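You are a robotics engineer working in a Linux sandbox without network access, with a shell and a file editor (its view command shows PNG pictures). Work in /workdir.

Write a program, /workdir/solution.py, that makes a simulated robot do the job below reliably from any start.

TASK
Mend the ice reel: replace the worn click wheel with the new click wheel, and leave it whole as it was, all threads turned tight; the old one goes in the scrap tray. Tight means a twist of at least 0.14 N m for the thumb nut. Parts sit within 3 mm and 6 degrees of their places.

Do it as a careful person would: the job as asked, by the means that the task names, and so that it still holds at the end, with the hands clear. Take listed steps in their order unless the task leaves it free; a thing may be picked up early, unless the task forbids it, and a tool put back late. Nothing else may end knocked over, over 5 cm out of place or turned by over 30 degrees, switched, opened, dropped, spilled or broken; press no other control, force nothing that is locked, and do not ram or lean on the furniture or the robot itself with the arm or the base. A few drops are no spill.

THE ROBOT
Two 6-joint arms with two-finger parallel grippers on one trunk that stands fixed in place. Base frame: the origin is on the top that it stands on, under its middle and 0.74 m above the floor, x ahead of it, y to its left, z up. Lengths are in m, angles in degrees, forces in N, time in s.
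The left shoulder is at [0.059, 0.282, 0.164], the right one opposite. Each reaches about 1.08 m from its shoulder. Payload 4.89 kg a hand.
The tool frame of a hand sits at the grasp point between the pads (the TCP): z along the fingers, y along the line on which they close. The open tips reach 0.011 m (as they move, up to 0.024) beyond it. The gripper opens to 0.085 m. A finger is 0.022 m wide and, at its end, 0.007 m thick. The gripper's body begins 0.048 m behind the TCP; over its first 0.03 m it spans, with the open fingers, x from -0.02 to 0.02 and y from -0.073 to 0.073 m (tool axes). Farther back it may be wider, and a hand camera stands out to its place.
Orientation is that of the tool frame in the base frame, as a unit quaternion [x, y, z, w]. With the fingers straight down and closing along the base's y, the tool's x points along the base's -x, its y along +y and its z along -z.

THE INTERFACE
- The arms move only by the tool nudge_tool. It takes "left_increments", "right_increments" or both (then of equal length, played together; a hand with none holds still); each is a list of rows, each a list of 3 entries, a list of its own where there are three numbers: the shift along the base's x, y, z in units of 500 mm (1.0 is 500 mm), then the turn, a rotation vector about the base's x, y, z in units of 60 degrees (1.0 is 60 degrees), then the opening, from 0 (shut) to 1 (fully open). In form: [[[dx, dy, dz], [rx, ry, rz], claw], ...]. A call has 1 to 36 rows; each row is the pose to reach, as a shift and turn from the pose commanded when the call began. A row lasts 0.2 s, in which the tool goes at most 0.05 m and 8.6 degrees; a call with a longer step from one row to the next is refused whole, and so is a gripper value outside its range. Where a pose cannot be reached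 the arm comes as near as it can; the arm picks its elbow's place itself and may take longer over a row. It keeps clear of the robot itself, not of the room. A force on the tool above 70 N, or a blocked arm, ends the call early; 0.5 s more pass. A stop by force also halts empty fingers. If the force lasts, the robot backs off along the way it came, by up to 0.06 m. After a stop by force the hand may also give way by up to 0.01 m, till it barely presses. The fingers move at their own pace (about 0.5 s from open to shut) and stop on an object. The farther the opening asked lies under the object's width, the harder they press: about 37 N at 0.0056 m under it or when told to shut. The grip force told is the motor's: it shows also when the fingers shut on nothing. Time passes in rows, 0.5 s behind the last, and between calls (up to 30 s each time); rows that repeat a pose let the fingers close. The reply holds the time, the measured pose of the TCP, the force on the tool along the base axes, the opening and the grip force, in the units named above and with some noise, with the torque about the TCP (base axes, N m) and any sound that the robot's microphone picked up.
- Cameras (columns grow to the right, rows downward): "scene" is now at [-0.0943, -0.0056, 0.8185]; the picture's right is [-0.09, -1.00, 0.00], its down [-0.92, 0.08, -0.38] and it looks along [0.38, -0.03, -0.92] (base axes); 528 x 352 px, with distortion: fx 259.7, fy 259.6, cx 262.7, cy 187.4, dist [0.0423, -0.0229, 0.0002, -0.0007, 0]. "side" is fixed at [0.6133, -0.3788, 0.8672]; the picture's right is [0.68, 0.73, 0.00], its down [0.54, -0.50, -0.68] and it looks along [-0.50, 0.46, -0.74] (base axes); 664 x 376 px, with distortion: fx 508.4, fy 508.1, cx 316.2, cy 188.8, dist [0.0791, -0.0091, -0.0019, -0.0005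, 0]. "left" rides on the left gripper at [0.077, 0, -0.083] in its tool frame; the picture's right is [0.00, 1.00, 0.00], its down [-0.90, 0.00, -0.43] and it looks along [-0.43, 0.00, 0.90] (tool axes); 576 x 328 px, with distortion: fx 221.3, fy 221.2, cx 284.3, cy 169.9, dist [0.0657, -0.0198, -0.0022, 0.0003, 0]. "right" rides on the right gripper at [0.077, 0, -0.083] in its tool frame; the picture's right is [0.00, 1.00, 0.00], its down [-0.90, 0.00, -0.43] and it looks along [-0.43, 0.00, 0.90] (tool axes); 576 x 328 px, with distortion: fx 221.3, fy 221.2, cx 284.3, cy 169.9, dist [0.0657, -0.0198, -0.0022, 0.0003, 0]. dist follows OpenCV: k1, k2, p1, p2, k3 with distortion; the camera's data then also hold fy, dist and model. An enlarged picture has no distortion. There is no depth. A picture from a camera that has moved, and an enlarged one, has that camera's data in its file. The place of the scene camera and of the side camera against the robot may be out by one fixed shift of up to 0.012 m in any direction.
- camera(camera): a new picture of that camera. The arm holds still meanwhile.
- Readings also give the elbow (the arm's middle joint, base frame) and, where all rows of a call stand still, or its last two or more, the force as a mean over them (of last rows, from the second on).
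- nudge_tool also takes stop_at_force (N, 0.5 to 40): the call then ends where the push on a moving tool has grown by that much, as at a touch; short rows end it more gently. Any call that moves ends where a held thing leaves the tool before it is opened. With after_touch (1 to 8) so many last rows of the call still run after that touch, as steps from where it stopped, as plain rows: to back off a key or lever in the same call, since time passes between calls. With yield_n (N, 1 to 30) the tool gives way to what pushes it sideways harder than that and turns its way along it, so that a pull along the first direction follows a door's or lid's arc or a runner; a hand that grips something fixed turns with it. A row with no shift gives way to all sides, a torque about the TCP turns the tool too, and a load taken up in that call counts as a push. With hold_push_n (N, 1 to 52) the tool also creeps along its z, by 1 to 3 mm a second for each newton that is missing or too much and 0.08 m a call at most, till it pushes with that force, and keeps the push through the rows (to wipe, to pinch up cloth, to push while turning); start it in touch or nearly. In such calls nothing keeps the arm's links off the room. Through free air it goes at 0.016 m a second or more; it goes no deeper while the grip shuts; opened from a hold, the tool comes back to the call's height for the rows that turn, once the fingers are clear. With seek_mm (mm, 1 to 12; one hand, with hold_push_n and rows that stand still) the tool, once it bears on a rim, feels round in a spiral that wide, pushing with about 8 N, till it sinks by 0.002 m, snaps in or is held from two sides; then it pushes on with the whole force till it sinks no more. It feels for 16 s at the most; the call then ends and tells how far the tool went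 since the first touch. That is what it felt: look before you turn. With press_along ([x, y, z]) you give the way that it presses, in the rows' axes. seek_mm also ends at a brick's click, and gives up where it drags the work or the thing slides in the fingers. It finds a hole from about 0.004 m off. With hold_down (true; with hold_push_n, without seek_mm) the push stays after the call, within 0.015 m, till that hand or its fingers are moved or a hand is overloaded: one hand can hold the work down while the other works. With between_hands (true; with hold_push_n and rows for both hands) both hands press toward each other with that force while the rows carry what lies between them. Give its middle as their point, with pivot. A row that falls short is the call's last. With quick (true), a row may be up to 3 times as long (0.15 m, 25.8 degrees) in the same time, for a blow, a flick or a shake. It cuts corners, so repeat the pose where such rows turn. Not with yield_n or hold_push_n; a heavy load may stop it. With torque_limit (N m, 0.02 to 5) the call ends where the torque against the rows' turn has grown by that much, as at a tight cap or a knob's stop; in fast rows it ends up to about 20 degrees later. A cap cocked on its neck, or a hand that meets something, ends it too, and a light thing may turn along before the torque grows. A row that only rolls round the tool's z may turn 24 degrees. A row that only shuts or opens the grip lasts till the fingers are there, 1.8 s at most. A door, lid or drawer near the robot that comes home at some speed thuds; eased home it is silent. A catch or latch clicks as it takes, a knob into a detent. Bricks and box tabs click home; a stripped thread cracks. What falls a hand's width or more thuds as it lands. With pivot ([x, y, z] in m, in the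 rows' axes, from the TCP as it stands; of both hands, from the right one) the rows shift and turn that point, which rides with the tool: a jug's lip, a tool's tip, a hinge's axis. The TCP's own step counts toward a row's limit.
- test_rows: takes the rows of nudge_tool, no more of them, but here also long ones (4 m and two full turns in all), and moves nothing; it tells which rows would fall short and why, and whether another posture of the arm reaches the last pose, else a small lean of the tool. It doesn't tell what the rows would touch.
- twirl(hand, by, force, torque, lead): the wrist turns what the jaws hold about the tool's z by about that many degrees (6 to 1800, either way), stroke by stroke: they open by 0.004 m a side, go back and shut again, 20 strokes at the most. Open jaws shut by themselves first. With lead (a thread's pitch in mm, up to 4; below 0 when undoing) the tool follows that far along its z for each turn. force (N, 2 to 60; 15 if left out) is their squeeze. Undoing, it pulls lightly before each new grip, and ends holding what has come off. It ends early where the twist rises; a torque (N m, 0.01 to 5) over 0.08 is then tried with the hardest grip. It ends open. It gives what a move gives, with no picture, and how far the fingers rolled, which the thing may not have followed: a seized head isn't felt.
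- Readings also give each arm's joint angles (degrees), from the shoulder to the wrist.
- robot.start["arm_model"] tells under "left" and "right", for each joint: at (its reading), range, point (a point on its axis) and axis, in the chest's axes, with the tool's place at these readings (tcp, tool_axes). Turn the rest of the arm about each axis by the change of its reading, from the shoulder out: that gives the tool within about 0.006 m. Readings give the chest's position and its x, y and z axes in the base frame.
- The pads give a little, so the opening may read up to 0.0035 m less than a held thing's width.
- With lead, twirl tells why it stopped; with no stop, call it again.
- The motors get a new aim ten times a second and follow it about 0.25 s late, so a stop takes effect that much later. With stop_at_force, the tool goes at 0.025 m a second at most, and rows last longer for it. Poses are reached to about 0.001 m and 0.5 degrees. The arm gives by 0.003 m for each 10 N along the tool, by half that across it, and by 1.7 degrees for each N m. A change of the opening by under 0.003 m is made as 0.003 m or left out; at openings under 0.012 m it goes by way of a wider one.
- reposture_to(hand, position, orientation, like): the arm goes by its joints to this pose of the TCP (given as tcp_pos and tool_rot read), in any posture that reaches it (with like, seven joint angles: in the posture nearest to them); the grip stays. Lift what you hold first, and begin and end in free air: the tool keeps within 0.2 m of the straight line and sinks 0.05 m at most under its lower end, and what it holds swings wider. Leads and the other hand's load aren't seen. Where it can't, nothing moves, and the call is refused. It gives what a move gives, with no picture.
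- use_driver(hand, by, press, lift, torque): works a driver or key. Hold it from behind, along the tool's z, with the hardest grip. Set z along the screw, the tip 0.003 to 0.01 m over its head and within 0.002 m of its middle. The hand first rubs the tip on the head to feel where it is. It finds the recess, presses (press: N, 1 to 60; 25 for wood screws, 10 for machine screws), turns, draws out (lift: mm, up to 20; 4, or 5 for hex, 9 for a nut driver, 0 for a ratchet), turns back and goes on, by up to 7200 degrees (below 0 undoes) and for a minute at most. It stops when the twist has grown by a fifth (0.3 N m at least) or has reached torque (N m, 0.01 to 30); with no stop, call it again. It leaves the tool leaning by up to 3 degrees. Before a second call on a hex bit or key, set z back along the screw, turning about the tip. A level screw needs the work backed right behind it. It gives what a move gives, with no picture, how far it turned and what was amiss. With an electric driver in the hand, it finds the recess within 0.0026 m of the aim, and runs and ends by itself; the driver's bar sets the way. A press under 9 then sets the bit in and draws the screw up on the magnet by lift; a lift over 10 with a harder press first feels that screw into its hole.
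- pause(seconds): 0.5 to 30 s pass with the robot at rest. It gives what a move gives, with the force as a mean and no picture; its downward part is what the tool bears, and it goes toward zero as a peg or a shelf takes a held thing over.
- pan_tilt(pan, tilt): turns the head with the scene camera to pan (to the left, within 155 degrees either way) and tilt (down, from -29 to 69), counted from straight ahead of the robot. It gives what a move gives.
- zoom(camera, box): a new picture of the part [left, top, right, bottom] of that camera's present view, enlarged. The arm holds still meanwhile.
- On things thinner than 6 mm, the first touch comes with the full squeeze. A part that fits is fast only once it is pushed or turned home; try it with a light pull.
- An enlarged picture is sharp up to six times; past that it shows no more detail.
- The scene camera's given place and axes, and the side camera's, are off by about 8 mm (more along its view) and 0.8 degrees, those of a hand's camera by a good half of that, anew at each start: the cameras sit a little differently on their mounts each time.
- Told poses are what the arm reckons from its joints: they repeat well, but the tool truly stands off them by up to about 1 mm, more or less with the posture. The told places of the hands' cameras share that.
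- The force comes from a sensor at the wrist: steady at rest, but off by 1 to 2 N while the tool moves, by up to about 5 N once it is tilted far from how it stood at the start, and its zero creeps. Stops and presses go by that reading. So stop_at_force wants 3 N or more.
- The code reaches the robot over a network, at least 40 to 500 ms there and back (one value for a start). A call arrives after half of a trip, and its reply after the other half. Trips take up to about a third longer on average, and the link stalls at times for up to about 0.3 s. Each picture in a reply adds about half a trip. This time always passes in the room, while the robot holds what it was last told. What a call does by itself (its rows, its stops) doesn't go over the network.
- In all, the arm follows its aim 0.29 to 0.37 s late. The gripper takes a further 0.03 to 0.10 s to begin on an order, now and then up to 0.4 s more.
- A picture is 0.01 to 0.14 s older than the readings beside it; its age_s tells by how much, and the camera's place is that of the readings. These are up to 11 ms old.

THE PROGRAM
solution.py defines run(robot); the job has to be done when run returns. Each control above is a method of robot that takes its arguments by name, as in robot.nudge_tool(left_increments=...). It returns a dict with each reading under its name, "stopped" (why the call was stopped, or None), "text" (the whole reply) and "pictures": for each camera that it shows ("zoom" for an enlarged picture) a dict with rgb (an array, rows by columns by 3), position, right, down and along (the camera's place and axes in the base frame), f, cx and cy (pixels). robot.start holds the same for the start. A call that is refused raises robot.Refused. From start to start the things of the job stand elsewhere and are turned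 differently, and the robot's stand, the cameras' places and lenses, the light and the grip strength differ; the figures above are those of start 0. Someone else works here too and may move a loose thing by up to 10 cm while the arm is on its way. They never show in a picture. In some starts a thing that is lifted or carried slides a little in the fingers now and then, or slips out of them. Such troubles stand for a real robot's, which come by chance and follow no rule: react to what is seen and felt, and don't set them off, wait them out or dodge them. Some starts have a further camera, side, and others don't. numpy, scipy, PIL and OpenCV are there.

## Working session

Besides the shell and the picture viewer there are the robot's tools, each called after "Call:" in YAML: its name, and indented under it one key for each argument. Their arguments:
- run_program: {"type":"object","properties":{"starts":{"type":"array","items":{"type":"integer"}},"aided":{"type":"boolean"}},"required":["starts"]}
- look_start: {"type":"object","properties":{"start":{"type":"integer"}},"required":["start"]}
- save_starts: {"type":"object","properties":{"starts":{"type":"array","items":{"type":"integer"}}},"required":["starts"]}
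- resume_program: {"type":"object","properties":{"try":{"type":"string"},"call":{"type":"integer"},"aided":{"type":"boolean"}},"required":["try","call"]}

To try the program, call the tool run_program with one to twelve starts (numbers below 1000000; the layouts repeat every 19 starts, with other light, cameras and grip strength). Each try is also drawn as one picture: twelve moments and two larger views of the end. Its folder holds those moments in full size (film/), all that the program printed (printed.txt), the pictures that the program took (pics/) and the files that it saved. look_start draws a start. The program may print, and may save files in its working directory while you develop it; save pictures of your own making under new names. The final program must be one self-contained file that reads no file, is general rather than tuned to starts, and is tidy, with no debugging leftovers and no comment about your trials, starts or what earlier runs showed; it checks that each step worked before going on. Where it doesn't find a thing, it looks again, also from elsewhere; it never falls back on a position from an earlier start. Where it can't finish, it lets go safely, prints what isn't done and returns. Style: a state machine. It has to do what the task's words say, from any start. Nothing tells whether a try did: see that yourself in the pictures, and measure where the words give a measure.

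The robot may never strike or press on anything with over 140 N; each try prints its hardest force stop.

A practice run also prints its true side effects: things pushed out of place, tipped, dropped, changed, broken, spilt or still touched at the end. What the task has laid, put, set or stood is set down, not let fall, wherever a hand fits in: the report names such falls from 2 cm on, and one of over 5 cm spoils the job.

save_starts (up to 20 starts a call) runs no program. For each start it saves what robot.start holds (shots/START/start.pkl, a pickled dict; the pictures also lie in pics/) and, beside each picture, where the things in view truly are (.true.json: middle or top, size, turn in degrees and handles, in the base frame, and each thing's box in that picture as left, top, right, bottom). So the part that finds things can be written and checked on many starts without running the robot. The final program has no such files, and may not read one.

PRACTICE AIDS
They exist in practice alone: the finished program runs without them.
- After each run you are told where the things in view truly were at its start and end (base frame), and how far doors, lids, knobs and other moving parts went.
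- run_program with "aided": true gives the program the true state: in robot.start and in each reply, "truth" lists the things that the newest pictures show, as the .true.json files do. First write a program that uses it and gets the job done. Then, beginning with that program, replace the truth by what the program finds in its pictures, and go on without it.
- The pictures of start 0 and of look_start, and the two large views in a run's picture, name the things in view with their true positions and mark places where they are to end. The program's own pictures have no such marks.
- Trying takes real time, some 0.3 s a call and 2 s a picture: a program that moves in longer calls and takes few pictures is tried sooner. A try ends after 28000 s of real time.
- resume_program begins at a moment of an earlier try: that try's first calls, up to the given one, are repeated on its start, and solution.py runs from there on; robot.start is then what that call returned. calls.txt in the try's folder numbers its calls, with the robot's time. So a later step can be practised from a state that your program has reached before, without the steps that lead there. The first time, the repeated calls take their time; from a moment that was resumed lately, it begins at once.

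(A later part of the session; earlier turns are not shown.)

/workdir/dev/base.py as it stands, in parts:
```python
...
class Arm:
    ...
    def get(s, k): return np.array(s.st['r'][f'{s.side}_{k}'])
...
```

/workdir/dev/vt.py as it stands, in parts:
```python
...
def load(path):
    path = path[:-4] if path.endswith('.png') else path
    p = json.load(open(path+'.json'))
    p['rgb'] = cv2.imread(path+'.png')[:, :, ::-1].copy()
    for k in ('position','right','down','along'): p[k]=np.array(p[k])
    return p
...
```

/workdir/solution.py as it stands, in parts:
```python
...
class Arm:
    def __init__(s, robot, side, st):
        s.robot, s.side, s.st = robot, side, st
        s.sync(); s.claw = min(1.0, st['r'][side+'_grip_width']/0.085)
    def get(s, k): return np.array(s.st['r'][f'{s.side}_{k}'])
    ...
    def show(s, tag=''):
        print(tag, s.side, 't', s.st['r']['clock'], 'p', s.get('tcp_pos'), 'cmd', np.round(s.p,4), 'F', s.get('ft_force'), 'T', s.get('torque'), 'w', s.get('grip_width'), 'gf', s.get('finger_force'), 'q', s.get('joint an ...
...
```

View /tmp/a.png

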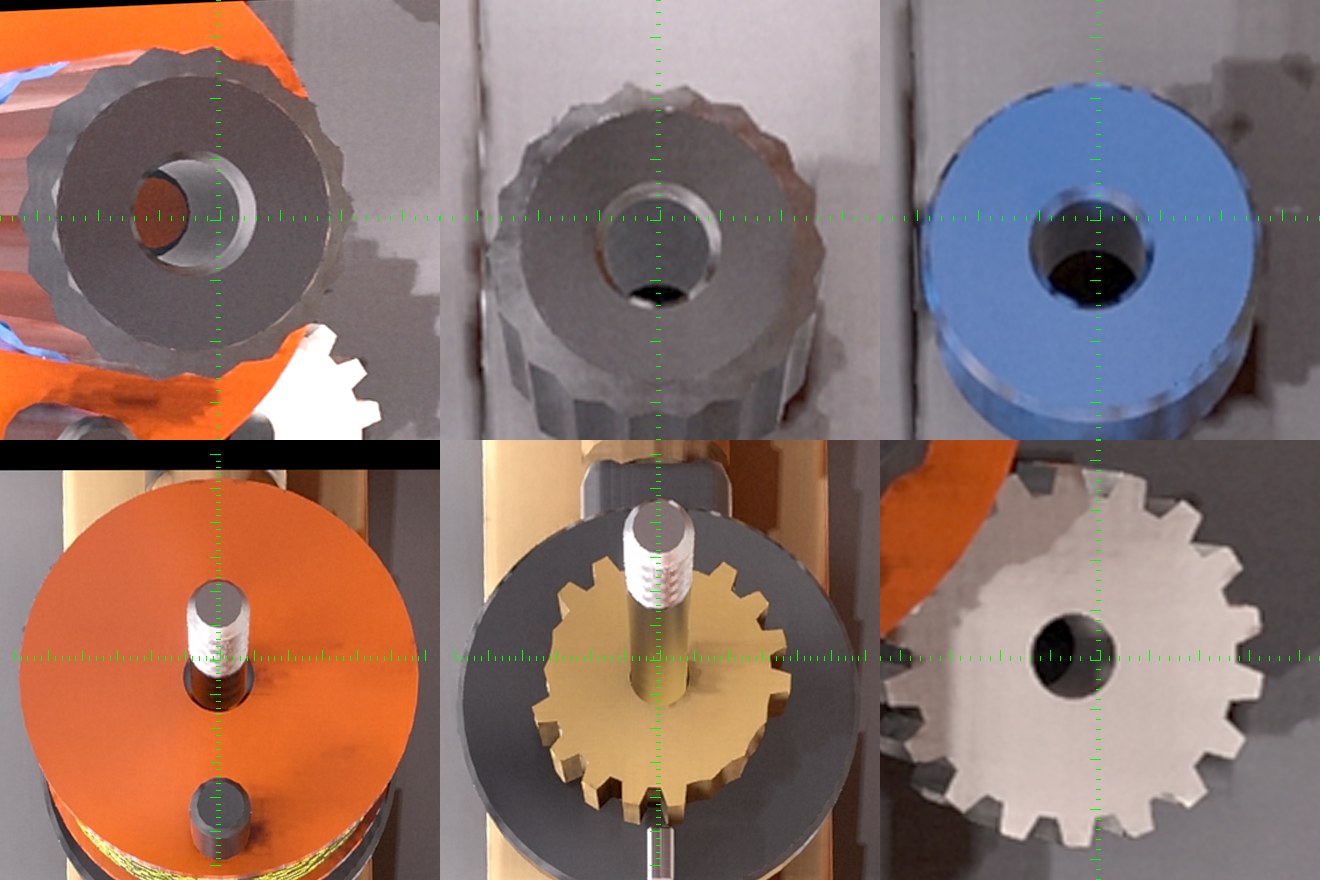

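```bash
mkdir -p /workdir/src; cd /workdir; cat > src/a_model.py <<'EOF'
"""Mend the ice reel.

The thumb nut, the drag collar and the spool come off the spindle and are set aside, the worn
click wheel goes into the scrap tray, and the stack is rebuilt on the new click wheel. One arm
works at a time and the other is swung out of its way. All places come from the hand cameras.

Lengths are in m and angles in degrees. A hand's pose is (x, y, z, yaw, lean): at yaw 0 and lean 0
the fingers point down and close along y, and lean tips the hand about that closing line.
"""
import enum
import itertools
from dataclasses import dataclass

import cv2
import numpy as np
from scipy.optimize import least_squares
from scipy.spatial.transform import Rotation

# ------------------------------------------------------------------------------------------------
# The things of the job
# ------------------------------------------------------------------------------------------------

SPINDLE_TOP = 0.094
THREAD_PITCH_MM = 1.0
TIGHT = 0.14                                # N m
TEETH = 18
KNOB_ORBIT, KNOB_RADIUS, KNOB_HEIGHT = 0.022, 0.0043, 0.012
TRAY_HALF, TRAY_WALL, TRAY_FLOOR, TRAY_RIM = np.array([0.060, 0.0475]), 0.0055, 0.004, 0.024
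LEAFLET_HALF_WIDTH, LEAFLET_HALF_DEPTH = 0.21, 0.0965
LEAFLET_RIDGE, LEAFLET_HEIGHT = 0.053, 0.265


class Place(enum.Enum):
    SPINDLE = enum.auto()
    TABLE = enum.auto()
    HAND = enum.auto()
    TRAY = enum.auto()


@dataclass(eq=False)
class Part:
    """A round part with a bore, and what is known of its whereabouts."""
    name: str
    tone: str
    radius: float
    height: float
    seat: float                             # height of its foot on the spindle
    rims: tuple                             # its circular edges: (radius, depth under the top)
    place: Place = Place.SPINDLE
    foot: np.ndarray = None                 # middle of its underside; None while not known


def make_parts():
    gear = ((0.019, 0), (0.0163, 0), (0.00435, 0))
    return (
        Part("thumb nut", "black", 0.0137, 0.016, 0.085,
             ((0.0112, 0), (0.0136, 0.0013), (0.0051, 0))),
        Part("drag collar", "blue", 0.0138, 0.010, 0.074,
             ((0.0132, 0), (0.0138, 0.0007), (0.0051, 0))),
        Part("spool", "orange", 0.029, 0.022, 0.052, ((0.029, 0), (0.0051, 0))),
        Part("worn click wheel", "brass", 0.019, 0.010, 0.042, gear),
        Part("new click wheel", "white", 0.019, 0.010, 0.042, gear, Place.TABLE),
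    )


class Trouble(Exception):
    """A step did not work, and may be tried again."""


# ------------------------------------------------------------------------------------------------
# Geometry
# ------------------------------------------------------------------------------------------------

UP = np.array([0.0, 0.0, 1.0])
FINGERS_DOWN = Rotation.from_quat([0, 1, 0, 0])


def wrap(angle, period=360.0):
    return (angle + period / 2) % period - period / 2


def heading(angle):
    """Level unit vector(s) at that angle from the x axis."""
    a = np.radians(angle)
    return np.stack([np.cos(a), np.sin(a), np.zeros_like(a)], axis=-1)


def bearing(vector):
    return np.degrees(np.arctan2(vector[1], vector[0]))


def attitude(pose):
    return Rotation.from_euler("yz", [pose[4], pose[3]], degrees=True) * FINGERS_DOWN


def at_height(pose, z):
    return np.array([pose[0], pose[1], z, *pose[3:]])


def grid(*axes):
    return np.stack(np.meshgrid(*axes, indexing="ij"), axis=-1).reshape(-1, len(axes))


def spread(half, count):
    return np.linspace(-half, half, count)


def ring(radius, z, count):
    return radius * heading(np.arange(count) * 360.0 / count) + z * UP


def outline(half, z, count):
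    """Points round a level rectangle."""
    t = spread(1.0, count)
    sides = np.vstack([grid(t, [-1, 1]), grid([-1, 1], t[1:-1])])
    return np.column_stack([sides * half, np.full(len(sides), z)])


def placed(points, poses):
    """Points of a thing at each of its poses (x, y, yaw): an array [pose, point, xyz]."""
    poses = np.atleast_2d(poses)
    ahead, left = heading(poses[:, 2])[:, None], heading(poses[:, 2] + 90)[:, None]
    origin = (poses * [1, 1, 0])[:, None]
    return origin + points[:, :1] * ahead + points[:, 1:2] * left + points[:, 2:] * UP


def local(points, pose):
    """Points in the frame of a thing that stands at (x, y, yaw)."""
    shifted = points - [pose[0], pose[1], 0]
    return shifted @ np.array([heading(pose[2]), heading(pose[2] + 90), UP]).T


def box_distance(points, low, high):
    out = np.maximum(np.subtract(low, points), np.subtract(points, high))
    return np.linalg.norm(np.maximum(out, 0), axis=-1) + np.minimum(out.max(axis=-1), 0)


def post_distance(points, centre, radius, top):
    """Distance from an upright cylinder that stands on the table."""
    side = np.linalg.norm(points[:, :2] - centre[:2], axis=-1) - radius
    out = np.column_stack([side, points[:, 2] - top])
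    return np.linalg.norm(np.maximum(out, 0), axis=-1) + np.minimum(out.max(axis=-1), 0)


def tip_reach(opening):
    """How far the finger tips stand beyond the TCP."""
    return float(np.interp(opening, [0.014, 0.028, 0.038, 0.058, 0.070, 0.085],
                           [0.0241, 0.0236, 0.0228, 0.0193, 0.0161, 0.011]))


def finger_blocks(opening):
    """Points on the pad, link and knuckle of each finger, in the tool frame."""
    tip, pad = tip_reach(opening), opening / 2
    knuckle = max(pad + 0.031, 0.062)
    for side in (-1, 1):
        yield grid(spread(0.011, 3), side * np.array([pad, pad + 0.0075]),
                   tip - np.linspace(0, 0.038, 5))
        yield grid(spread(0.014, 3), [side * (pad + 0.008), side * (pad + 0.022)],
                   tip - np.linspace(0.024, 0.056, 4))
        yield grid(spread(0.02, 3), side * np.linspace(0.02, knuckle, 4), [-0.048, -0.063, -0.078])


def hand_spheres(opening):
    """The gripper with its camera as spheres (x, y, z, radius) in the tool frame."""
    fingers = np.vstack(list(finger_blocks(opening)))
    body = [(0, 0, -0.060, 0.024), (0, 0, -0.10, 0.046), (0, 0, -0.14, 0.046),
            (0.052, 0, -0.108, 0.018), (0.083, 0, -0.093, 0.029),
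            (-0.045, 0, -0.078, 0.024), (-0.045, 0, -0.105, 0.024)]
    return np.vstack([np.column_stack([fingers, np.zeros(len(fingers))]), body])

EOF
cat > src/b_vision.py <<'EOF'

# ------------------------------------------------------------------------------------------------
# Seeing
# ------------------------------------------------------------------------------------------------

TABLE_X, TABLE_Y = (0.0, 0.66), (-0.64, 0.42)       # where things are looked for

TONES = {                                   # of the logarithms of red, green and blue
    "orange": lambda r, g, b: r - (g + b) / 2,
    "blue": lambda r, g, b: b - (r + g) / 2,
    "green": lambda r, g, b: g - np.maximum(r, b),
    "brass": lambda r, g, b: np.minimum(r, g) - b,
    "white": lambda r, g, b: np.minimum(np.minimum(r, g), b),
    "black": lambda r, g, b: -np.maximum(np.maximum(r, g), b),
}


class View:
    """A picture with its camera, corrected by how that camera sits on its mount."""

    def __init__(self, picture, mount=np.zeros(6)):
        self.picture = picture
        told = np.array([picture["right"], picture["down"], picture["along"]], float)
        told = Rotation.from_matrix(told).as_matrix()
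        self.position = np.asarray(picture["position"], float) + mount[:3] @ told
        self.axes = Rotation.from_rotvec(mount[3:]).as_matrix() @ told
        self.hidden = np.zeros(picture["rgb"].shape[:2], np.uint8)

    def pixels(self, points):
        p = (np.asarray(points) - self.position) @ self.axes.T
        depth = np.maximum(p[..., 2], 1e-3)
        x, y = p[..., 0] / depth, p[..., 1] / depth
        if self.picture.get("dist") is not None:
            k1, k2, p1, p2, k3 = self.picture["dist"]
            r2 = np.minimum(x * x + y * y, 2.5)
            gain = 1 + r2 * (k1 + r2 * (k2 + r2 * k3))
            x, y = (x * gain + 2 * p1 * x * y + p2 * (r2 + 2 * x * x),
                    y * gain + 2 * p2 * x * y + p1 * (r2 + 2 * y * y))
        f = self.picture["f"]
        return np.stack([self.picture["cx"] + f * x,
                         self.picture["cy"] + self.picture.get("fy", f) * y], axis=-1)

    def scale(self, point):
        """Pixels for each metre at that point."""
        return self.picture["f"] / ((point - self.position) @ self.axes[2])

    def hide(self, points):
        """Leaves out of all searches what the hull of these points covers."""
        corners = np.clip(self.pixels(points), -5000, 5000).astype(np.int32)
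        cv2.fillConvexPoly(self.hidden, cv2.convexHull(corners), 1)

    def sample(self, image, points):
        """The image's values at points [row, column, xyz]; NaN outside the picture."""
        at = np.clip(self.pixels(points), -1e4, 1e4).astype(np.float32)
        return cv2.remap(image, at, None, cv2.INTER_LINEAR, borderValue=(np.nan,) * 4)

    def logs(self, blur):
        smooth = cv2.GaussianBlur(self.picture["rgb"].astype(np.float32), (0, 0), blur)
        return np.log(smooth + 15)

    def tone(self, name):
        image = TONES[name](*cv2.split(self.logs(0.8)))
        image[self.hidden > 0] = np.nan
        return image

    def edges(self, blur):
        """Edge directions as (cos, sin) of twice the angle, of length 1 on any clear edge."""
        logs = self.logs(blur)
        gx, gy = cv2.Sobel(logs, -1, 1, 0), cv2.Sobel(logs, -1, 0, 1)
        xx, yy, xy = (gx * gx).sum(axis=2), (gy * gy).sum(axis=2), (gx * gy).sum(axis=2)
        size = 2 * int(1.5 * blur + 1) + 1
        peak = cv2.dilate(xx + yy, np.ones((size, size), np.uint8))
        floor = 3 * np.median(xx + yy) + (0.15 / blur) ** 2
        return np.dstack([xx - yy, 2 * xy]) / (peak + floor)[..., None].astype(np.float32)


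def contrast(view, image, inside, outside, poses):
    """For each pose, how far the tone at most inside points exceeds that at most outside ones."""
    def quantile(points, chunk, share):
        values = np.sort(view.sample(image, placed(points, chunk)), axis=1)
        seen = np.isfinite(values).sum(axis=1)
        picked = values[np.arange(len(chunk)), (share * np.maximum(seen - 1, 0)).astype(int)]
        return np.where(seen > 0.55 * len(points), picked, np.nan)

    def rate(chunk):
        return sum(quantile(inside, chunk, share) - quantile(outside, chunk, 1 - share)
                   for share in (0.15, 0.3, 0.5)) / 3

    chunks = np.array_split(poses, len(poses) // 4000 + 1)
    return np.nan_to_num(np.concatenate([rate(chunk) for chunk in chunks]), nan=-9.0)


def mean_contrast(view, image, inside, outside, poses):
    """Like contrast, but smooth in the pose, for homing in."""
    def mean(points):
        values = view.sample(image, placed(points, poses))
        return np.nansum(values, axis=1) / np.maximum(np.isfinite(values).sum(axis=1), 1)
    return mean(inside) - mean(outside)


def home_in(rate, pose, steps, rounds=4):
    """Climbs to the best rated pose nearby, on ever finer grids."""
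    steps = np.array(steps, float)
    for _ in range(rounds):
        poses = pose + grid(*[spread(3 * s, 7) if s else [0.0] for s in steps])
        pose, steps = poses[np.argmax(rate(poses))], steps / 2
    return pose


def area(x_range, y_range, step, yaws=(0.0,)):
    return grid(np.arange(*x_range, step), np.arange(*y_range, step), yaws)


def spot_discs(view, part, foot_z, poses, count):
    """The likeliest places of a part's foot among the poses, going by its colour."""
    top = foot_z + part.height
    inner = 0.016 if part.tone == "orange" else 0.007
    inside = np.vstack([ring(r, top, 12) for r in np.linspace(inner, part.radius * 0.8, 2)])
    outside = ring(part.radius + 0.004, top, 24)
    rating = contrast(view, view.tone(part.tone), inside, outside, poses)
    found = []
    while len(found) < count and rating.max() > 0.12:
        best = poses[np.argmax(rating)]
        found.append(np.array([best[0], best[1], foot_z]))
        rating[np.linalg.norm(poses[:, :2] - best[:2], axis=1) < 1.5 * part.radius] = -9.0
    return found


def rim_match(view, edges, part, tops, axes):
    """How well a part's rims lie on edges, for each middle of its top and each axis."""
    axes = np.broadcast_to(axes, tops.shape)
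    across = np.cross(axes, view.axes[1])
    across /= np.linalg.norm(across, axis=1, keepdims=True)
    other = np.cross(axes, across)
    total = weights = 0.0
    for radius, depth in part.rims:
        turn = np.linspace(0, 2 * np.pi, 60 if radius > 0.01 else 24, endpoint=False)[:, None]
        spokes = np.cos(turn) * across[:, None] + np.sin(turn) * other[:, None]
        points = (tops - depth * axes)[:, None] + radius * spokes
        middle = view.pixels(points[len(points) // 2])
        tangent = np.roll(middle, -1, axis=0) - np.roll(middle, 1, axis=0)
        twice = 2 * np.arctan2(tangent[:, 0], -tangent[:, 1])
        seen = np.nan_to_num(view.sample(edges, points))
        fit = seen[..., 0] * np.cos(twice) + seen[..., 1] * np.sin(twice)
        total = total + np.maximum(fit, -0.1).sum(axis=1)
        weights += len(turn)
    return total / weights


def fit_rims(view, part, top, sideways, deep=0.0, tip=0.0, axis=UP, hinge=UP):
    """Fits a part's rims to a picture; gives the middle of its top, its axis and the match.

    The search goes so far sideways. With deep it also goes along the line of sight (else the top
    keeps its height), and with tip it turns the axis about the hinge by up to so many degrees.
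    """
    sight = (top - view.position) / np.linalg.norm(top - view.position)
    first = np.cross(sight if deep else UP, view.axes[0])
    first /= np.linalg.norm(first)
    basis = np.array([first, np.cross(first, sight if deep else UP), sight])

    def shape(params):
        turned = Rotation.from_rotvec(params[:, 3:] * hinge, degrees=True).apply(axis)
        return top + params[:, :3] @ basis, turned

    step = max(0.0004, sideways / 10)
    steps = np.array([step, step, 5 * step if deep else 0, 8000 * step if tip else 0])
    spans = np.array([sideways, sideways, deep, tip])
    best = np.zeros(4)
    while True:
        edges = view.edges(max(1.2, 0.6 * steps[0] * view.scale(top)))
        params = best + grid(*[spread(span, 2 * int(np.ceil(span / s - 1e-6)) + 1) if s else [0.0]
                               for span, s in zip(spans, steps)])
        chunks = np.array_split(params, len(params) // 3000 + 1)
        match = np.concatenate([rim_match(view, edges, part, *shape(c)) for c in chunks])
        best = params[np.argmax(match)]
        if steps[0] < 0.00005:
            tops, axes = shape(best[None])
            return tops[0], axes[0], float(match.max())
        spans, steps = 1.5 * steps, steps / 2


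def find_rod(view, axis):
    """The heading from the spindle toward the rod's tip, going by its board and handle."""
    inside = grid(np.linspace(-0.145, -0.05, 12), spread(0.024, 5), [0.015])
    outside = grid(np.linspace(-0.145, -0.05, 12), [-0.048, -0.04, 0.04, 0.048], [0.0])
    blank = grid(np.linspace(0.09, 0.20, 30), [0.0], [0.03])
    beside = grid(np.linspace(0.09, 0.20, 15), [-0.008, 0.008], [0.03])
    poses = grid([axis[0]], [axis[1]], np.arange(-180, 180, 0.25))
    rating = (contrast(view, view.tone("brass"), inside, outside, poses)
              + mean_contrast(view, view.tone("orange"), blank, beside, poses))
    return poses[np.argmax(rating), 2] if rating.max() > 0.2 else None


def leaflet_face(across, up):
    """Points of the leaflet's face, by their shares of its half width and of its height."""
    shares = grid(across, up)
    depth = -LEAFLET_HALF_DEPTH + shares[:, 1] * (LEAFLET_HALF_DEPTH + LEAFLET_RIDGE)
    return np.column_stack([depth, shares[:, 0] * LEAFLET_HALF_WIDTH,
                            shares[:, 1] * LEAFLET_HEIGHT])


def find_leaflet(view):
    """The pose (x, y, yaw) of the standing leaflet, going by the blank margin of its face."""
    def border(margin):
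        sides = 1 + margin / LEAFLET_HALF_WIDTH
        return np.vstack([leaflet_face(spread(0.92, 14), [-margin / LEAFLET_HEIGHT]),
                          leaflet_face([-sides, sides], np.linspace(0.06, 0.6, 7))])

    image = view.tone("white")
    poses = area((0.36, 0.78), (-0.4, 0.4), 0.012, np.arange(-45, 46, 4))
    rating = contrast(view, image, border(-0.02), border(0.02), poses)
    if rating.max() < 0.15:
        return None
    return home_in(lambda p: mean_contrast(view, image, np.vstack([border(-0.003), border(-0.01)]),
                                           np.vstack([border(0.003), border(0.01)]), p),
                   poses[np.argmax(rating)], (0.005, 0.005, 1.5))


def find_tray(view, x_range, y_range):
    """The pose (x, y, yaw) of the green scrap tray, or None."""
    image = view.tone("green")
    inside = np.vstack([outline(TRAY_HALF - gap, TRAY_RIM, 5) for gap in (0.007, 0.022)])
    outside = outline(TRAY_HALF + 0.012, TRAY_RIM, 7)
    poses = area(x_range, y_range, 0.01, np.arange(0, 180, 15))
    rating = contrast(view, image, inside, outside, poses)
    if rating.max() < 0.08:
        return None
    rim = np.vstack([outline(TRAY_HALF - gap, TRAY_RIM, 11) for gap in (0.002, 0.005)])
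    around = np.vstack([outline(TRAY_HALF + gap, TRAY_RIM, 11) for gap in (0.002, 0.006)])
    return home_in(lambda p: mean_contrast(view, image, rim, around, p),
                   poses[np.argmax(rating)], (0.004, 0.004, 4))


def knob_heading(view, top):
    """The heading of the crank knob on a spool whose top is there, or None."""
    shank = np.vstack([ring(0.7 * KNOB_RADIUS, z, 10) for z in (0.002, KNOB_HEIGHT - 0.001)])
    poses = grid([top[0]], [top[1]], np.arange(-180, 180, 0.5))
    points = placed(shank + [KNOB_ORBIT, 0, top[2]], poses)
    flange = placed(ring(0.0185, top[2], 36), poses[0])
    image = view.tone("orange")
    orange = np.nanmedian(view.sample(image, flange))
    unlike = np.clip(np.nan_to_num(1 - view.sample(image, points) / orange), 0, 0.6).mean(axis=1)
    weights = np.maximum(unlike - 0.75 * unlike.max(), 0)
    return bearing(weights @ heading(poses[:, 2])) if unlike.max() > 0.35 else None


def gap_heading(view, top):
    """The heading of one of the gaps between the teeth of a click wheel whose top is there."""
    angles = np.arange(0, 360, 1.0)
    white = view.sample(view.tone("white"), (top + 0.0178 * heading(angles))[None])[0]
    white = np.nan_to_num(white - np.nanmean(white))
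    return bearing(-white @ heading(TEETH * angles)) / TEETH


def solve_mount(sightings, top):
    """How a camera sits on its mount, from sightings (picture, place seen) of one fixed point.

    Gives the mount, the point (whose height is known) and the misfit that is left.
    """
    def seen_from(view, point):
        return view.axes @ (point - view.position)

    def misfits(unknown):
        point = np.array([*unknown[6:], top[2]])
        rows = []
        for picture, seen in sightings:
            miss = seen_from(View(picture, unknown[:6]), point) - seen
            sight = seen / np.linalg.norm(seen)
            rows.append(miss - 0.75 * (miss @ sight) * sight)
        return np.concatenate(rows)

    prior = np.array([0.005] * 3 + [0.008] * 3)
    fit = least_squares(lambda u: np.concatenate([misfits(u) / 0.00015, u[:6] / prior]),
                        np.array([0.0] * 6 + [*top[:2]]), loss="soft_l1", x_scale=0.001)
    return fit.x[:6], np.array([*fit.x[6:], top[2]]), float(np.median(np.abs(misfits(fit.x))))

EOF
cat > dev/t1.py <<'EOF'
import sys,time; sys.path.insert(0,'dev')
exec(open('src/a_model.py').read()+open('src/b_vision.py').read())
from vt import load
np.set_printoptions(precision=4, suppress=True)
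nut,collar,spool,worn,new=make_parts()
def T(f,*a,**k):
    t=time.time(); r=f(*a,**k); print(f.__name__, r, f'{time.time()-t:.2f}s'); return r
v=View(load('runs/009_start9/pics/019_left'))
T(find_leaflet,v); T(find_tray,v,TABLE_X,TABLE_Y)
c=T(spot_discs,v,spool,0.052,area(TABLE_X,TABLE_Y,0.004),3); T(find_rod,v,c[0])
T(spot_discs,v,new,0.0,area(TABLE_X,TABLE_Y,0.003),3)
S=[]
for n in ('002_start0/pics/014','002_start0/pics/018','002_start0/pics/023','002_start0/pics/026','002_start0/pics/031','005_start0/pics/090','005_start0/pics/110','003_start0/pics/035'):
    p=load(f'runs/{n}_zoom'); v=View(p)
    top,_,m=T(fit_rims,v,spool,np.array([0.18,0.07,0.074]),0.008,deep=0.008)
    S.append((p,v.axes@(top-v.position)))
mount,top,mis=T(solve_mount,S[:7],np.array([0.18,0.07,0.074]))
for p,_ in S: 
    v=View(p,mount); t=fit_rims(v,spool,top,0.002,deep=0.004); print(t, knob_heading(v,top))
P='runs/005_start0/pics/'
for n,part,t in (('086',nut,(0.31,0.14,0.016)),('105',collar,(0.31,0.06,0.01)),('125',spool,(0.31,-0.031,0.022)),('129',worn,(0.18,0.07,0.052)),('147',worn,(0.249,-0.154,0.014)),('158',nut,(0.31,0.14,0.016)),('158',new,(0.239,0.038,0.01)),('158',collar,(0.31,0.06,0.01)),('090',collar,(0.18,0.07,0.084))):
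    v=View(load(P+n+'_zoom'),mount); print(part.name,t)
    c=spot_discs(v,part,t[2]-part.height,area((t[0]-0.04,t[0]+0.04),(t[1]-0.04,t[1]+0.04),0.0015),3); print('   ',c)
    if c: r=T(fit_rims,v,part,c[0]+part.height*UP,0.005)
    if part in(new,worn): print(gap_heading(v,r[0]))
for n,part,t in ((P+'077',nut,(0.18,0.07,0.139)),(P+'098',collar,(0.18,0.07,0.145)),(P+'117',spool,(0.18,0.07,0.161)),(P+'136',worn,(0.18,0.07,0.146)),('runs/006_start0/pics/169',new,(0.18,0.07,0.1257)),('runs/006_start0/pics/293',nut,(0.18,0.07,0.131))):
    v=View(load(n+'_zoom'),mount); print(part.name,t)
    T(fit_rims,v,part,np.array(t),0.008,deep=0.008,tip=16,hinge=v.axes[0])
EOF
python3 dev/t1.py
```

```text
find_leaflet [  0.494    0.0238 -13.1875] 1.14s
find_tray [  0.3245  -0.323  105.    ] 1.78s
spot_discs [array([ 0.236, -0.08 ,  0.052]), array([ 0.636, -0.476,  0.052]), array([ 0.636, -0.228,  0.052])] 0.74s
find_rod -90.0 0.08s
spot_discs [array([ 0.177, -0.337,  0.   ]), array([ 0.189, -0.631,  0.   ]), array([ 0.243, -0.064,  0.   ])] 1.36s
fit_rims (array([0.1776, 0.0699, 0.0739]), array([0., 0., 1.]), 0.4194561534877665) 0.21s
fit_rims (array([0.178 , 0.0706, 0.0734]), array([0., 0., 1.]), 0.3740454320877795) 0.23s
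fit_rims (array([0.1798, 0.068 , 0.0736]), array([0., 0., 1.]), 0.43268315527197243) 0.20s
fit_rims (array([0.1817, 0.0685, 0.0732]), array([0., 0., 1.]), 0.4073113730427112) 0.20s
fit_rims (array([0.1797, 0.0686, 0.0714]), array([0., 0., 1.]), 0.4624776611702732) 0.20s
fit_rims (array([0.1795, 0.0675, 0.0744]), array([0., 0., 1.]), 0.4167597876829296) 0.20s
fit_rims (array([0.1799, 0.0676, 0.0739]), array([0., 0., 1.]), 0.6275797248407833) 0.21s
fit_rims (array([0.1798, 0.0674, 0.074 ]), array([0., 0., 1.]), 0.23207653955059837) 0.21s
solve_mount (array([-0.0009,  0.002 ,  0.0006,  0.0021, -0.0026, -0.0113]), array([0.1802, 0.0702, 0.074 ]), 6.956799194809739e-05) 0.20s
(array([0.1802, 0.0702, 0.0746]), array([0., 0., 1.]), 0.4163131720641271) -90.37216517228462
(array([0.1802, 0.0702, 0.0741]), array([0., 0., 1.]), 0.3689840716151547) -8.546793769638615
(array([0.1801, 0.0704, 0.0741]), array([0., 0., 1.]), 0.4385515424336434) 96.59582797989108
(array([0.1802, 0.0706, 0.0735]), array([0., 0., 1.]), 0.41292884745318487) 136.4847113202629
(array([0.1801, 0.0696, 0.0736]), array([0., 0., 1.]), 0.45630649677837304) 93.06141610324535
(array([0.1799, 0.0697, 0.0751]), array([0., 0., 1.]), 0.41552305267169637) -91.1678008743112
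(array([0.1803, 0.07  , 0.0744]), array([0., 0., 1.]), 0.6420243006241841) -90.19519345538787
(array([0.1804, 0.0697, 0.0744]), array([0., 0., 1.]), 0.2288445143840234) 68.41123063724565
thumb nut (0.31, 0.14, 0.016)
    [array([0.3135, 0.136 , 0.    ]), array([0.285 , 0.1795, 0.    ])]
fit_rims (array([0.3103, 0.1405, 0.016 ]), array([0., 0., 1.]), 0.47292238992457825) 0.12s
drag collar (0.31, 0.06, 0.01)
    [array([0.3105, 0.0605, 0.    ])]
fit_rims (array([0.3095, 0.0604, 0.01  ]), array([0., 0., 1.]), 0.43132822549432226) 0.10s
spool (0.31, -0.031, 0.022)
    [array([ 0.3105, -0.0335,  0.    ])]
fit_rims (array([ 0.3104, -0.0303,  0.022 ]), array([0., 0., 1.]), 0.6484021003439685) 0.10s
worn click wheel (0.18, 0.07, 0.052)
    [array([0.1805, 0.0705, 0.042 ]), array([0.197, 0.102, 0.042])]
fit_rims (array([0.1802, 0.0702, 0.052 ]), array([0., 0., 1.]), 0.17366039255016752) 0.10s
6.679958401034806
worn click wheel (0.249, -0.154, 0.014)
    [array([ 0.2495, -0.1565,  0.004 ])]
fit_rims (array([ 0.2498, -0.1537,  0.014 ]), array([0., 0., 1.]), 0.2562371649961531) 0.10s
8.213608799385575
thumb nut (0.31, 0.14, 0.016)
    [array([0.312 , 0.1405, 0.    ])]
fit_rims (array([0.31  , 0.1417, 0.016 ]), array([0., 0., 1.]), 0.44133216051644464) 0.10s
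new click wheel (0.239, 0.038, 0.01)
    [array([0.2365, 0.04  , 0.    ])]
fit_rims (array([0.2385, 0.0387, 0.01  ]), array([0., 0., 1.]), 0.16972946469838465) 0.10s
0.23036730620047374
drag collar (0.31, 0.06, 0.01)
    [array([0.309 , 0.0605, 0.    ])]
fit_rims (array([0.3097, 0.0607, 0.01  ]), array([0., 0., 1.]), 0.4390797894669089) 0.10s
drag collar (0.18, 0.07, 0.084)
    [array([0.1805, 0.069 , 0.074 ]), array([0.146, 0.06 , 0.074])]
fit_rims (array([0.1799, 0.0703, 0.084 ]), array([0., 0., 1.]), 0.4453162188477584) 0.10s
thumb nut (0.18, 0.07, 0.139)
fit_rims (array([0.1803, 0.0707, 0.1405]), array([0.002 , 0.0011, 1.    ]), 0.4458235022563919) 0.50s
drag collar (0.18, 0.07, 0.145)
fit_rims (array([0.1803, 0.0705, 0.1454]), array([-0.0002, -0.0279,  0.9996]), 0.43406378487685787) 0.49s
spool (0.18, 0.07, 0.161)
fit_rims (array([0.1805, 0.07  , 0.1615]), array([-0.    , -0.0023,  1.    ]), 0.4286389949426775) 0.34s
worn click wheel (0.18, 0.07, 0.146)
fit_rims (array([0.1801, 0.0703, 0.1472]), array([0.0001, 0.014 , 0.9999]), 0.2425002846097692) 0.50s
new click wheel (0.18, 0.07, 0.1257)
fit_rims (array([0.1807, 0.0692, 0.1265]), array([-0.0001, -0.0058,  1.    ]), 0.22469787668484809) 0.51s
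thumb nut (0.18, 0.07, 0.131)
fit_rims (array([0.1805, 0.0708, 0.1312]), array([0.    , 0.0035, 1.    ]), 0.4004349554221438) 0.52s
```

```bash
cd /workdir; cat > src/c_arm.py <<'EOF'

# ------------------------------------------------------------------------------------------------
# The arms
# ------------------------------------------------------------------------------------------------

FULL_OPENING = 0.085
ROW_SHIFT, ROW_TURN, ROW_TIME = 0.5, 60.0, 0.2      # units of a row, and its duration
UPPER_ARM, FOREARM, WRIST_OFFSET, WRIST_ASIDE, HAND_LENGTH = 0.425, 0.392, 0.1, 0.134, 0.242
YAW_RANGE = 160.0                                   # about the direction in which the arm points
CAMERA_PLACE = np.array([0.077, 0.0, -0.083])
CAMERA_AXES = np.array([[0, 1, 0], [-0.9025, 0, -0.4307], [-0.4307, 0, 0.9025]])


def chain(start, end, radius, count):
    return np.column_stack([np.linspace(start, end, count), np.full(count, radius)])


def sphere_gap(some, others):
    apart = np.linalg.norm(some[:, None, :3] - others[:, :3], axis=-1)
    return (apart - some[:, None, 3] - others[:, 3]).min()


class Arm:
    """One arm with its gripper and its hand camera."""

    def __init__(self, robot, readings, side):
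        self.robot, self.readings, self.side = robot, readings, side
        self.handed = 1 if side == "right" else -1
        self.shoulder = np.add(readings["chest position"], readings["arm_model"][side]["point"][0])
        self.lens = robot.start["pictures"][side]
        self.mount = np.zeros(6)            # how the camera really sits on the hand
        self.axis = None                    # where this arm finds the spindle
        self.opening = FULL_OPENING
        self.pose = self.aim = None         # the pose last asked for, and its rotation
        self.take_stock()

    # Readings

    def read(self, name):
        return np.array(self.readings[f"{self.side}_{name}"], float)

    @property
    def tcp(self):
        return self.read("tcp_pos")

    @property
    def rotation(self):
        return Rotation.from_quat(self.read("tool_rot"))

    def call(self, control, **arguments):
        reply = getattr(self.robot, control)(**arguments)
        self.readings.update(reply)
        return reply

    def take_stock(self):
        """Takes the measured pose as the one asked for, after a call that ended on its own."""
        yaw, lean, _ = (self.rotation * FINGERS_DOWN.inv()).as_euler("ZYX", degrees=True)
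        joints = self.read("joint angles")
        by_joints = self.handed * (joints[0] - joints[6])
        self.pose = np.array([*self.tcp, by_joints + wrap(yaw - by_joints), lean])
        self.aim = self.rotation

    # Kinematics

    def azimuth(self, point):
        """The direction in which the arm points with its wrist over that point."""
        out = point[:2] - self.shoulder[:2]
        aside = min(WRIST_ASIDE / np.linalg.norm(out), 1.0)
        return bearing(out) - self.handed * np.degrees(np.arcsin(aside))

    def posed(self, point, yaw, lean=0.0):
        """The pose at that point, with the yaw counted so that the wrist is nearest its middle."""
        azimuth = self.azimuth(point)
        return np.array([*point, azimuth + wrap(yaw - azimuth), lean])

    def swung(self, azimuth, reach, z):
        """The pose with the arm pointing that way, and the wrist in its middle."""
        out = reach * heading(azimuth) + self.handed * WRIST_ASIDE * heading(azimuth + 90)
        return np.array([*(self.shoulder + out)[:2], z, azimuth, 0.0])

    def links(self, pose):
        """Spheres of the arm's near links, forearm and wrist at a pose; None if out of reach."""
        along = attitude(pose).apply(UP)
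        wrist = pose[:3] - HAND_LENGTH * along
        azimuth = self.azimuth(wrist)
        ahead, left = heading(azimuth), heading(azimuth + 90)
        roll_axis = np.cross(along, left)
        knee = wrist - WRIST_OFFSET * roll_axis / np.linalg.norm(roll_axis)
        reach, rise = (knee - self.shoulder) @ ahead, knee[2] - self.shoulder[2]
        span = np.hypot(reach, rise)
        if (reach < 0.02 or not 0.135 < span < UPPER_ARM + FOREARM - 0.012
                or abs(pose[3] - azimuth) > YAW_RANGE + 5):
            return None
        lift = np.arctan2(rise, reach) + np.arccos(
            (UPPER_ARM ** 2 + span ** 2 - FOREARM ** 2) / (2 * UPPER_ARM * span))
        elbow = self.shoulder + UPPER_ARM * (np.cos(lift) * ahead + np.sin(lift) * UP)
        aside = self.handed * WRIST_ASIDE * left
        near = np.vstack([chain(self.shoulder * [1, 1, 0], self.shoulder, 0.068, 4),
                          chain(self.shoulder, self.shoulder + 1.2 * aside, 0.068, 4),
                          chain(self.shoulder + aside, elbow + aside, 0.058, 9),
                          chain(elbow, elbow + 1.2 * aside, 0.064, 4)])
        far = np.vstack([chain(knee - 1.1 * aside, knee, 0.046, 4), chain(knee, wrist, 0.046, 3),
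                         chain(wrist - 0.02 * along, wrist + 0.09 * along, 0.044, 4)])
        return near, chain(elbow, knee - aside, 0.046, 9), far

    # Moving

    def steps(self, waypoints, stride, turn):
        """Poses from the present one through the waypoints, no farther apart than asked."""
        poses, last = [], self.pose
        for pose in waypoints:
            change = pose - last
            count = max(np.linalg.norm(change[:3]) / stride, np.linalg.norm(change[3:]) / turn)
            count = max(int(np.ceil(count - 1e-9)), 1)
            poses += [last + change * (k + 1) / count for k in range(count)]
            last = pose
        return poses

    def rows(self, poses):
        rows, last = [], np.zeros(3)
        for pose in poses:
            turn = (attitude(pose) * self.aim.inv()).as_rotvec(degrees=True)
            other_way = turn * (1 - 360 / max(np.linalg.norm(turn), 1e-9))
            last = min(turn, other_way, key=lambda t: np.linalg.norm(t - last))
            rows.append([((pose[:3] - self.pose[:3]) / ROW_SHIFT).tolist(),
                         (last / ROW_TURN).tolist(), self.opening / FULL_OPENING])
        return {f"{self.side}_increments": rows}

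    def can_follow(self, waypoints):
        reply = self.robot.test_rows(**self.rows(self.steps(waypoints, 0.15, 45.0)))
        return "would fall short" not in reply["text"]

    def play(self, poses, **options):
        """Plays poses as rows. Gives why that ended early, or None."""
        while poses:
            batch, poses = poses[:20], poses[20:]
            start = self.pose
            reply = self.call("nudge_tool", **self.rows(batch), **options)
            self.pose, self.aim = batch[-1], attitude(batch[-1])
            upright = np.allclose(np.delete(np.array(batch) - start, 2, axis=1), 0)
            astray = (np.linalg.norm(self.tcp - self.pose[:3]) > 0.004
                      or (self.rotation * self.aim.inv()).magnitude() > np.radians(4))
            if reply["stopped"] or astray:
                if upright and np.linalg.norm((self.tcp - self.pose[:3])[:2]) < 0.001:
                    self.pose = at_height(self.pose, self.tcp[2])
                else:
                    self.take_stock()
                return reply["stopped"] or "the arm fell short"
        return None

    def move(self, *waypoints, speed=0.2):
        """Moves through free air."""
        poses = self.steps(waypoints, speed * ROW_TIME, 8.0)
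        stopped = self.play(poses + poses[-1:])
        if stopped:
            raise Trouble(f"a move ended early ({stopped})")

    def feel(self, z, speed, force=5.0):
        """Moves straight up or down to a height; tells whether a touch ended that."""
        poses = self.steps([at_height(self.pose, z)], speed * ROW_TIME, 8.0)
        return self.play(poses, stop_at_force=force) is not None

    def settle(self):
        """Takes out what is left between the pose asked for and the measured one."""
        wanted = self.pose
        for _ in range(4):
            miss = wanted[:3] - self.tcp
            if np.linalg.norm(miss[:2]) < 0.00035:
                return
            self.pose = wanted - np.append(0.7 * miss, [0, 0])
            self.move(wanted)

    def set_opening(self, opening):
        """Opens or shuts the fingers, and gives the width at which they end."""
        self.opening = min(opening, FULL_OPENING)
        self.play([self.pose] * 5)
        return float(self.read("grip_width"))

    def twirl(self, **arguments):
        reply = self.call("twirl", hand=self.side, **arguments)
        self.take_stock()
        gripping = self.read("finger_force") > 5
        self.opening = 0.0 if gripping else float(self.read("grip_width"))
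        return reply

    # Seeing

    def from_tool(self, points):
        return self.tcp + self.rotation.apply(points)

    def to_tool(self, points):
        return self.rotation.inv().apply(points - self.tcp)

    def look(self, point=None, half=0.0):
        """The hand camera's whole view, or that of so many metres round a point, enlarged."""
        if point is None:
            picture = self.robot.camera(camera=self.side)["pictures"][self.side]
        else:
            right, down, along = self.rotation.apply(CAMERA_AXES)
            whole = View(dict(self.lens, position=self.from_tool(CAMERA_PLACE),
                              right=right, down=down, along=along), self.mount)
            size = np.array(self.lens["rgb"].shape[1::-1])
            span = min(max(half * whole.scale(point), 28), size[1] // 2) * size / size[1]
            middle = np.clip(whole.pixels(point), span, size - span)
            box = [int(round(v)) for v in (*(middle - span), *(middle + span))]
            picture = self.robot.zoom(camera=self.side, box=box)["pictures"]["zoom"]
        view = View(picture, self.mount)
        for block in finger_blocks(float(self.read("grip_width"))):
            view.hide(self.from_tool(block))
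        return view


# ------------------------------------------------------------------------------------------------
# What stands on the table
# ------------------------------------------------------------------------------------------------

class Room:
    """The things that an arm has to keep clear of."""

    def __init__(self, parts):
        self.parts = parts
        self.rod = self.leaflet = self.tray = None      # each (x, y, yaw) once found
        self.knob = None                                # heading of the spool's crank knob

    def distance(self, points, but=None):
        """How far each point lies from the nearest thing, leaving out one part."""
        gaps = [box_distance(points, (-0.10, -0.05, 0), (0.085, 0.05, 0.135)),      # camera post
                box_distance(points, (-0.12, -0.025, 0), (0.025, 0.025, 0.9))]
        if self.rod is not None:
            p = local(points, self.rod)
            gaps += [box_distance(p, (-0.156, -0.033, 0), (0.081, 0.033, 0.013)),   # board
                     box_distance(p, (-0.176, -0.015, 0), (0.055, 0.015, 0.042)),   # handle
                     box_distance(p, (0.0, -0.004, 0.024), (0.218, 0.004, 0.038)),  # blank
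                     box_distance(p, (0.019, -0.002, 0), (0.031, 0.002, 0.05)),     # pawl
                     post_distance(p, np.zeros(2), 0.004, SPINDLE_TOP)]
            gaps.append(np.where(p[:, 2] < 0.042, post_distance(p, np.zeros(2), 0.032, 0.042), 1))
        if self.leaflet is not None:
            p = local(points, self.leaflet)
            normal = np.array([-LEAFLET_HEIGHT, 0, LEAFLET_HALF_DEPTH + LEAFLET_RIDGE])
            face = (p + [LEAFLET_HALF_DEPTH, 0, 0]) @ normal / np.linalg.norm(normal)
            corner = np.array([LEAFLET_HALF_DEPTH, LEAFLET_HALF_WIDTH, LEAFLET_HEIGHT])
            gaps.append(np.maximum(face, box_distance(p, -corner, corner)) - 0.006)
        if self.tray is not None:
            p = local(points, self.tray)
            hollow = (TRAY_HALF - TRAY_WALL - np.abs(p[:, :2])).min(axis=1)
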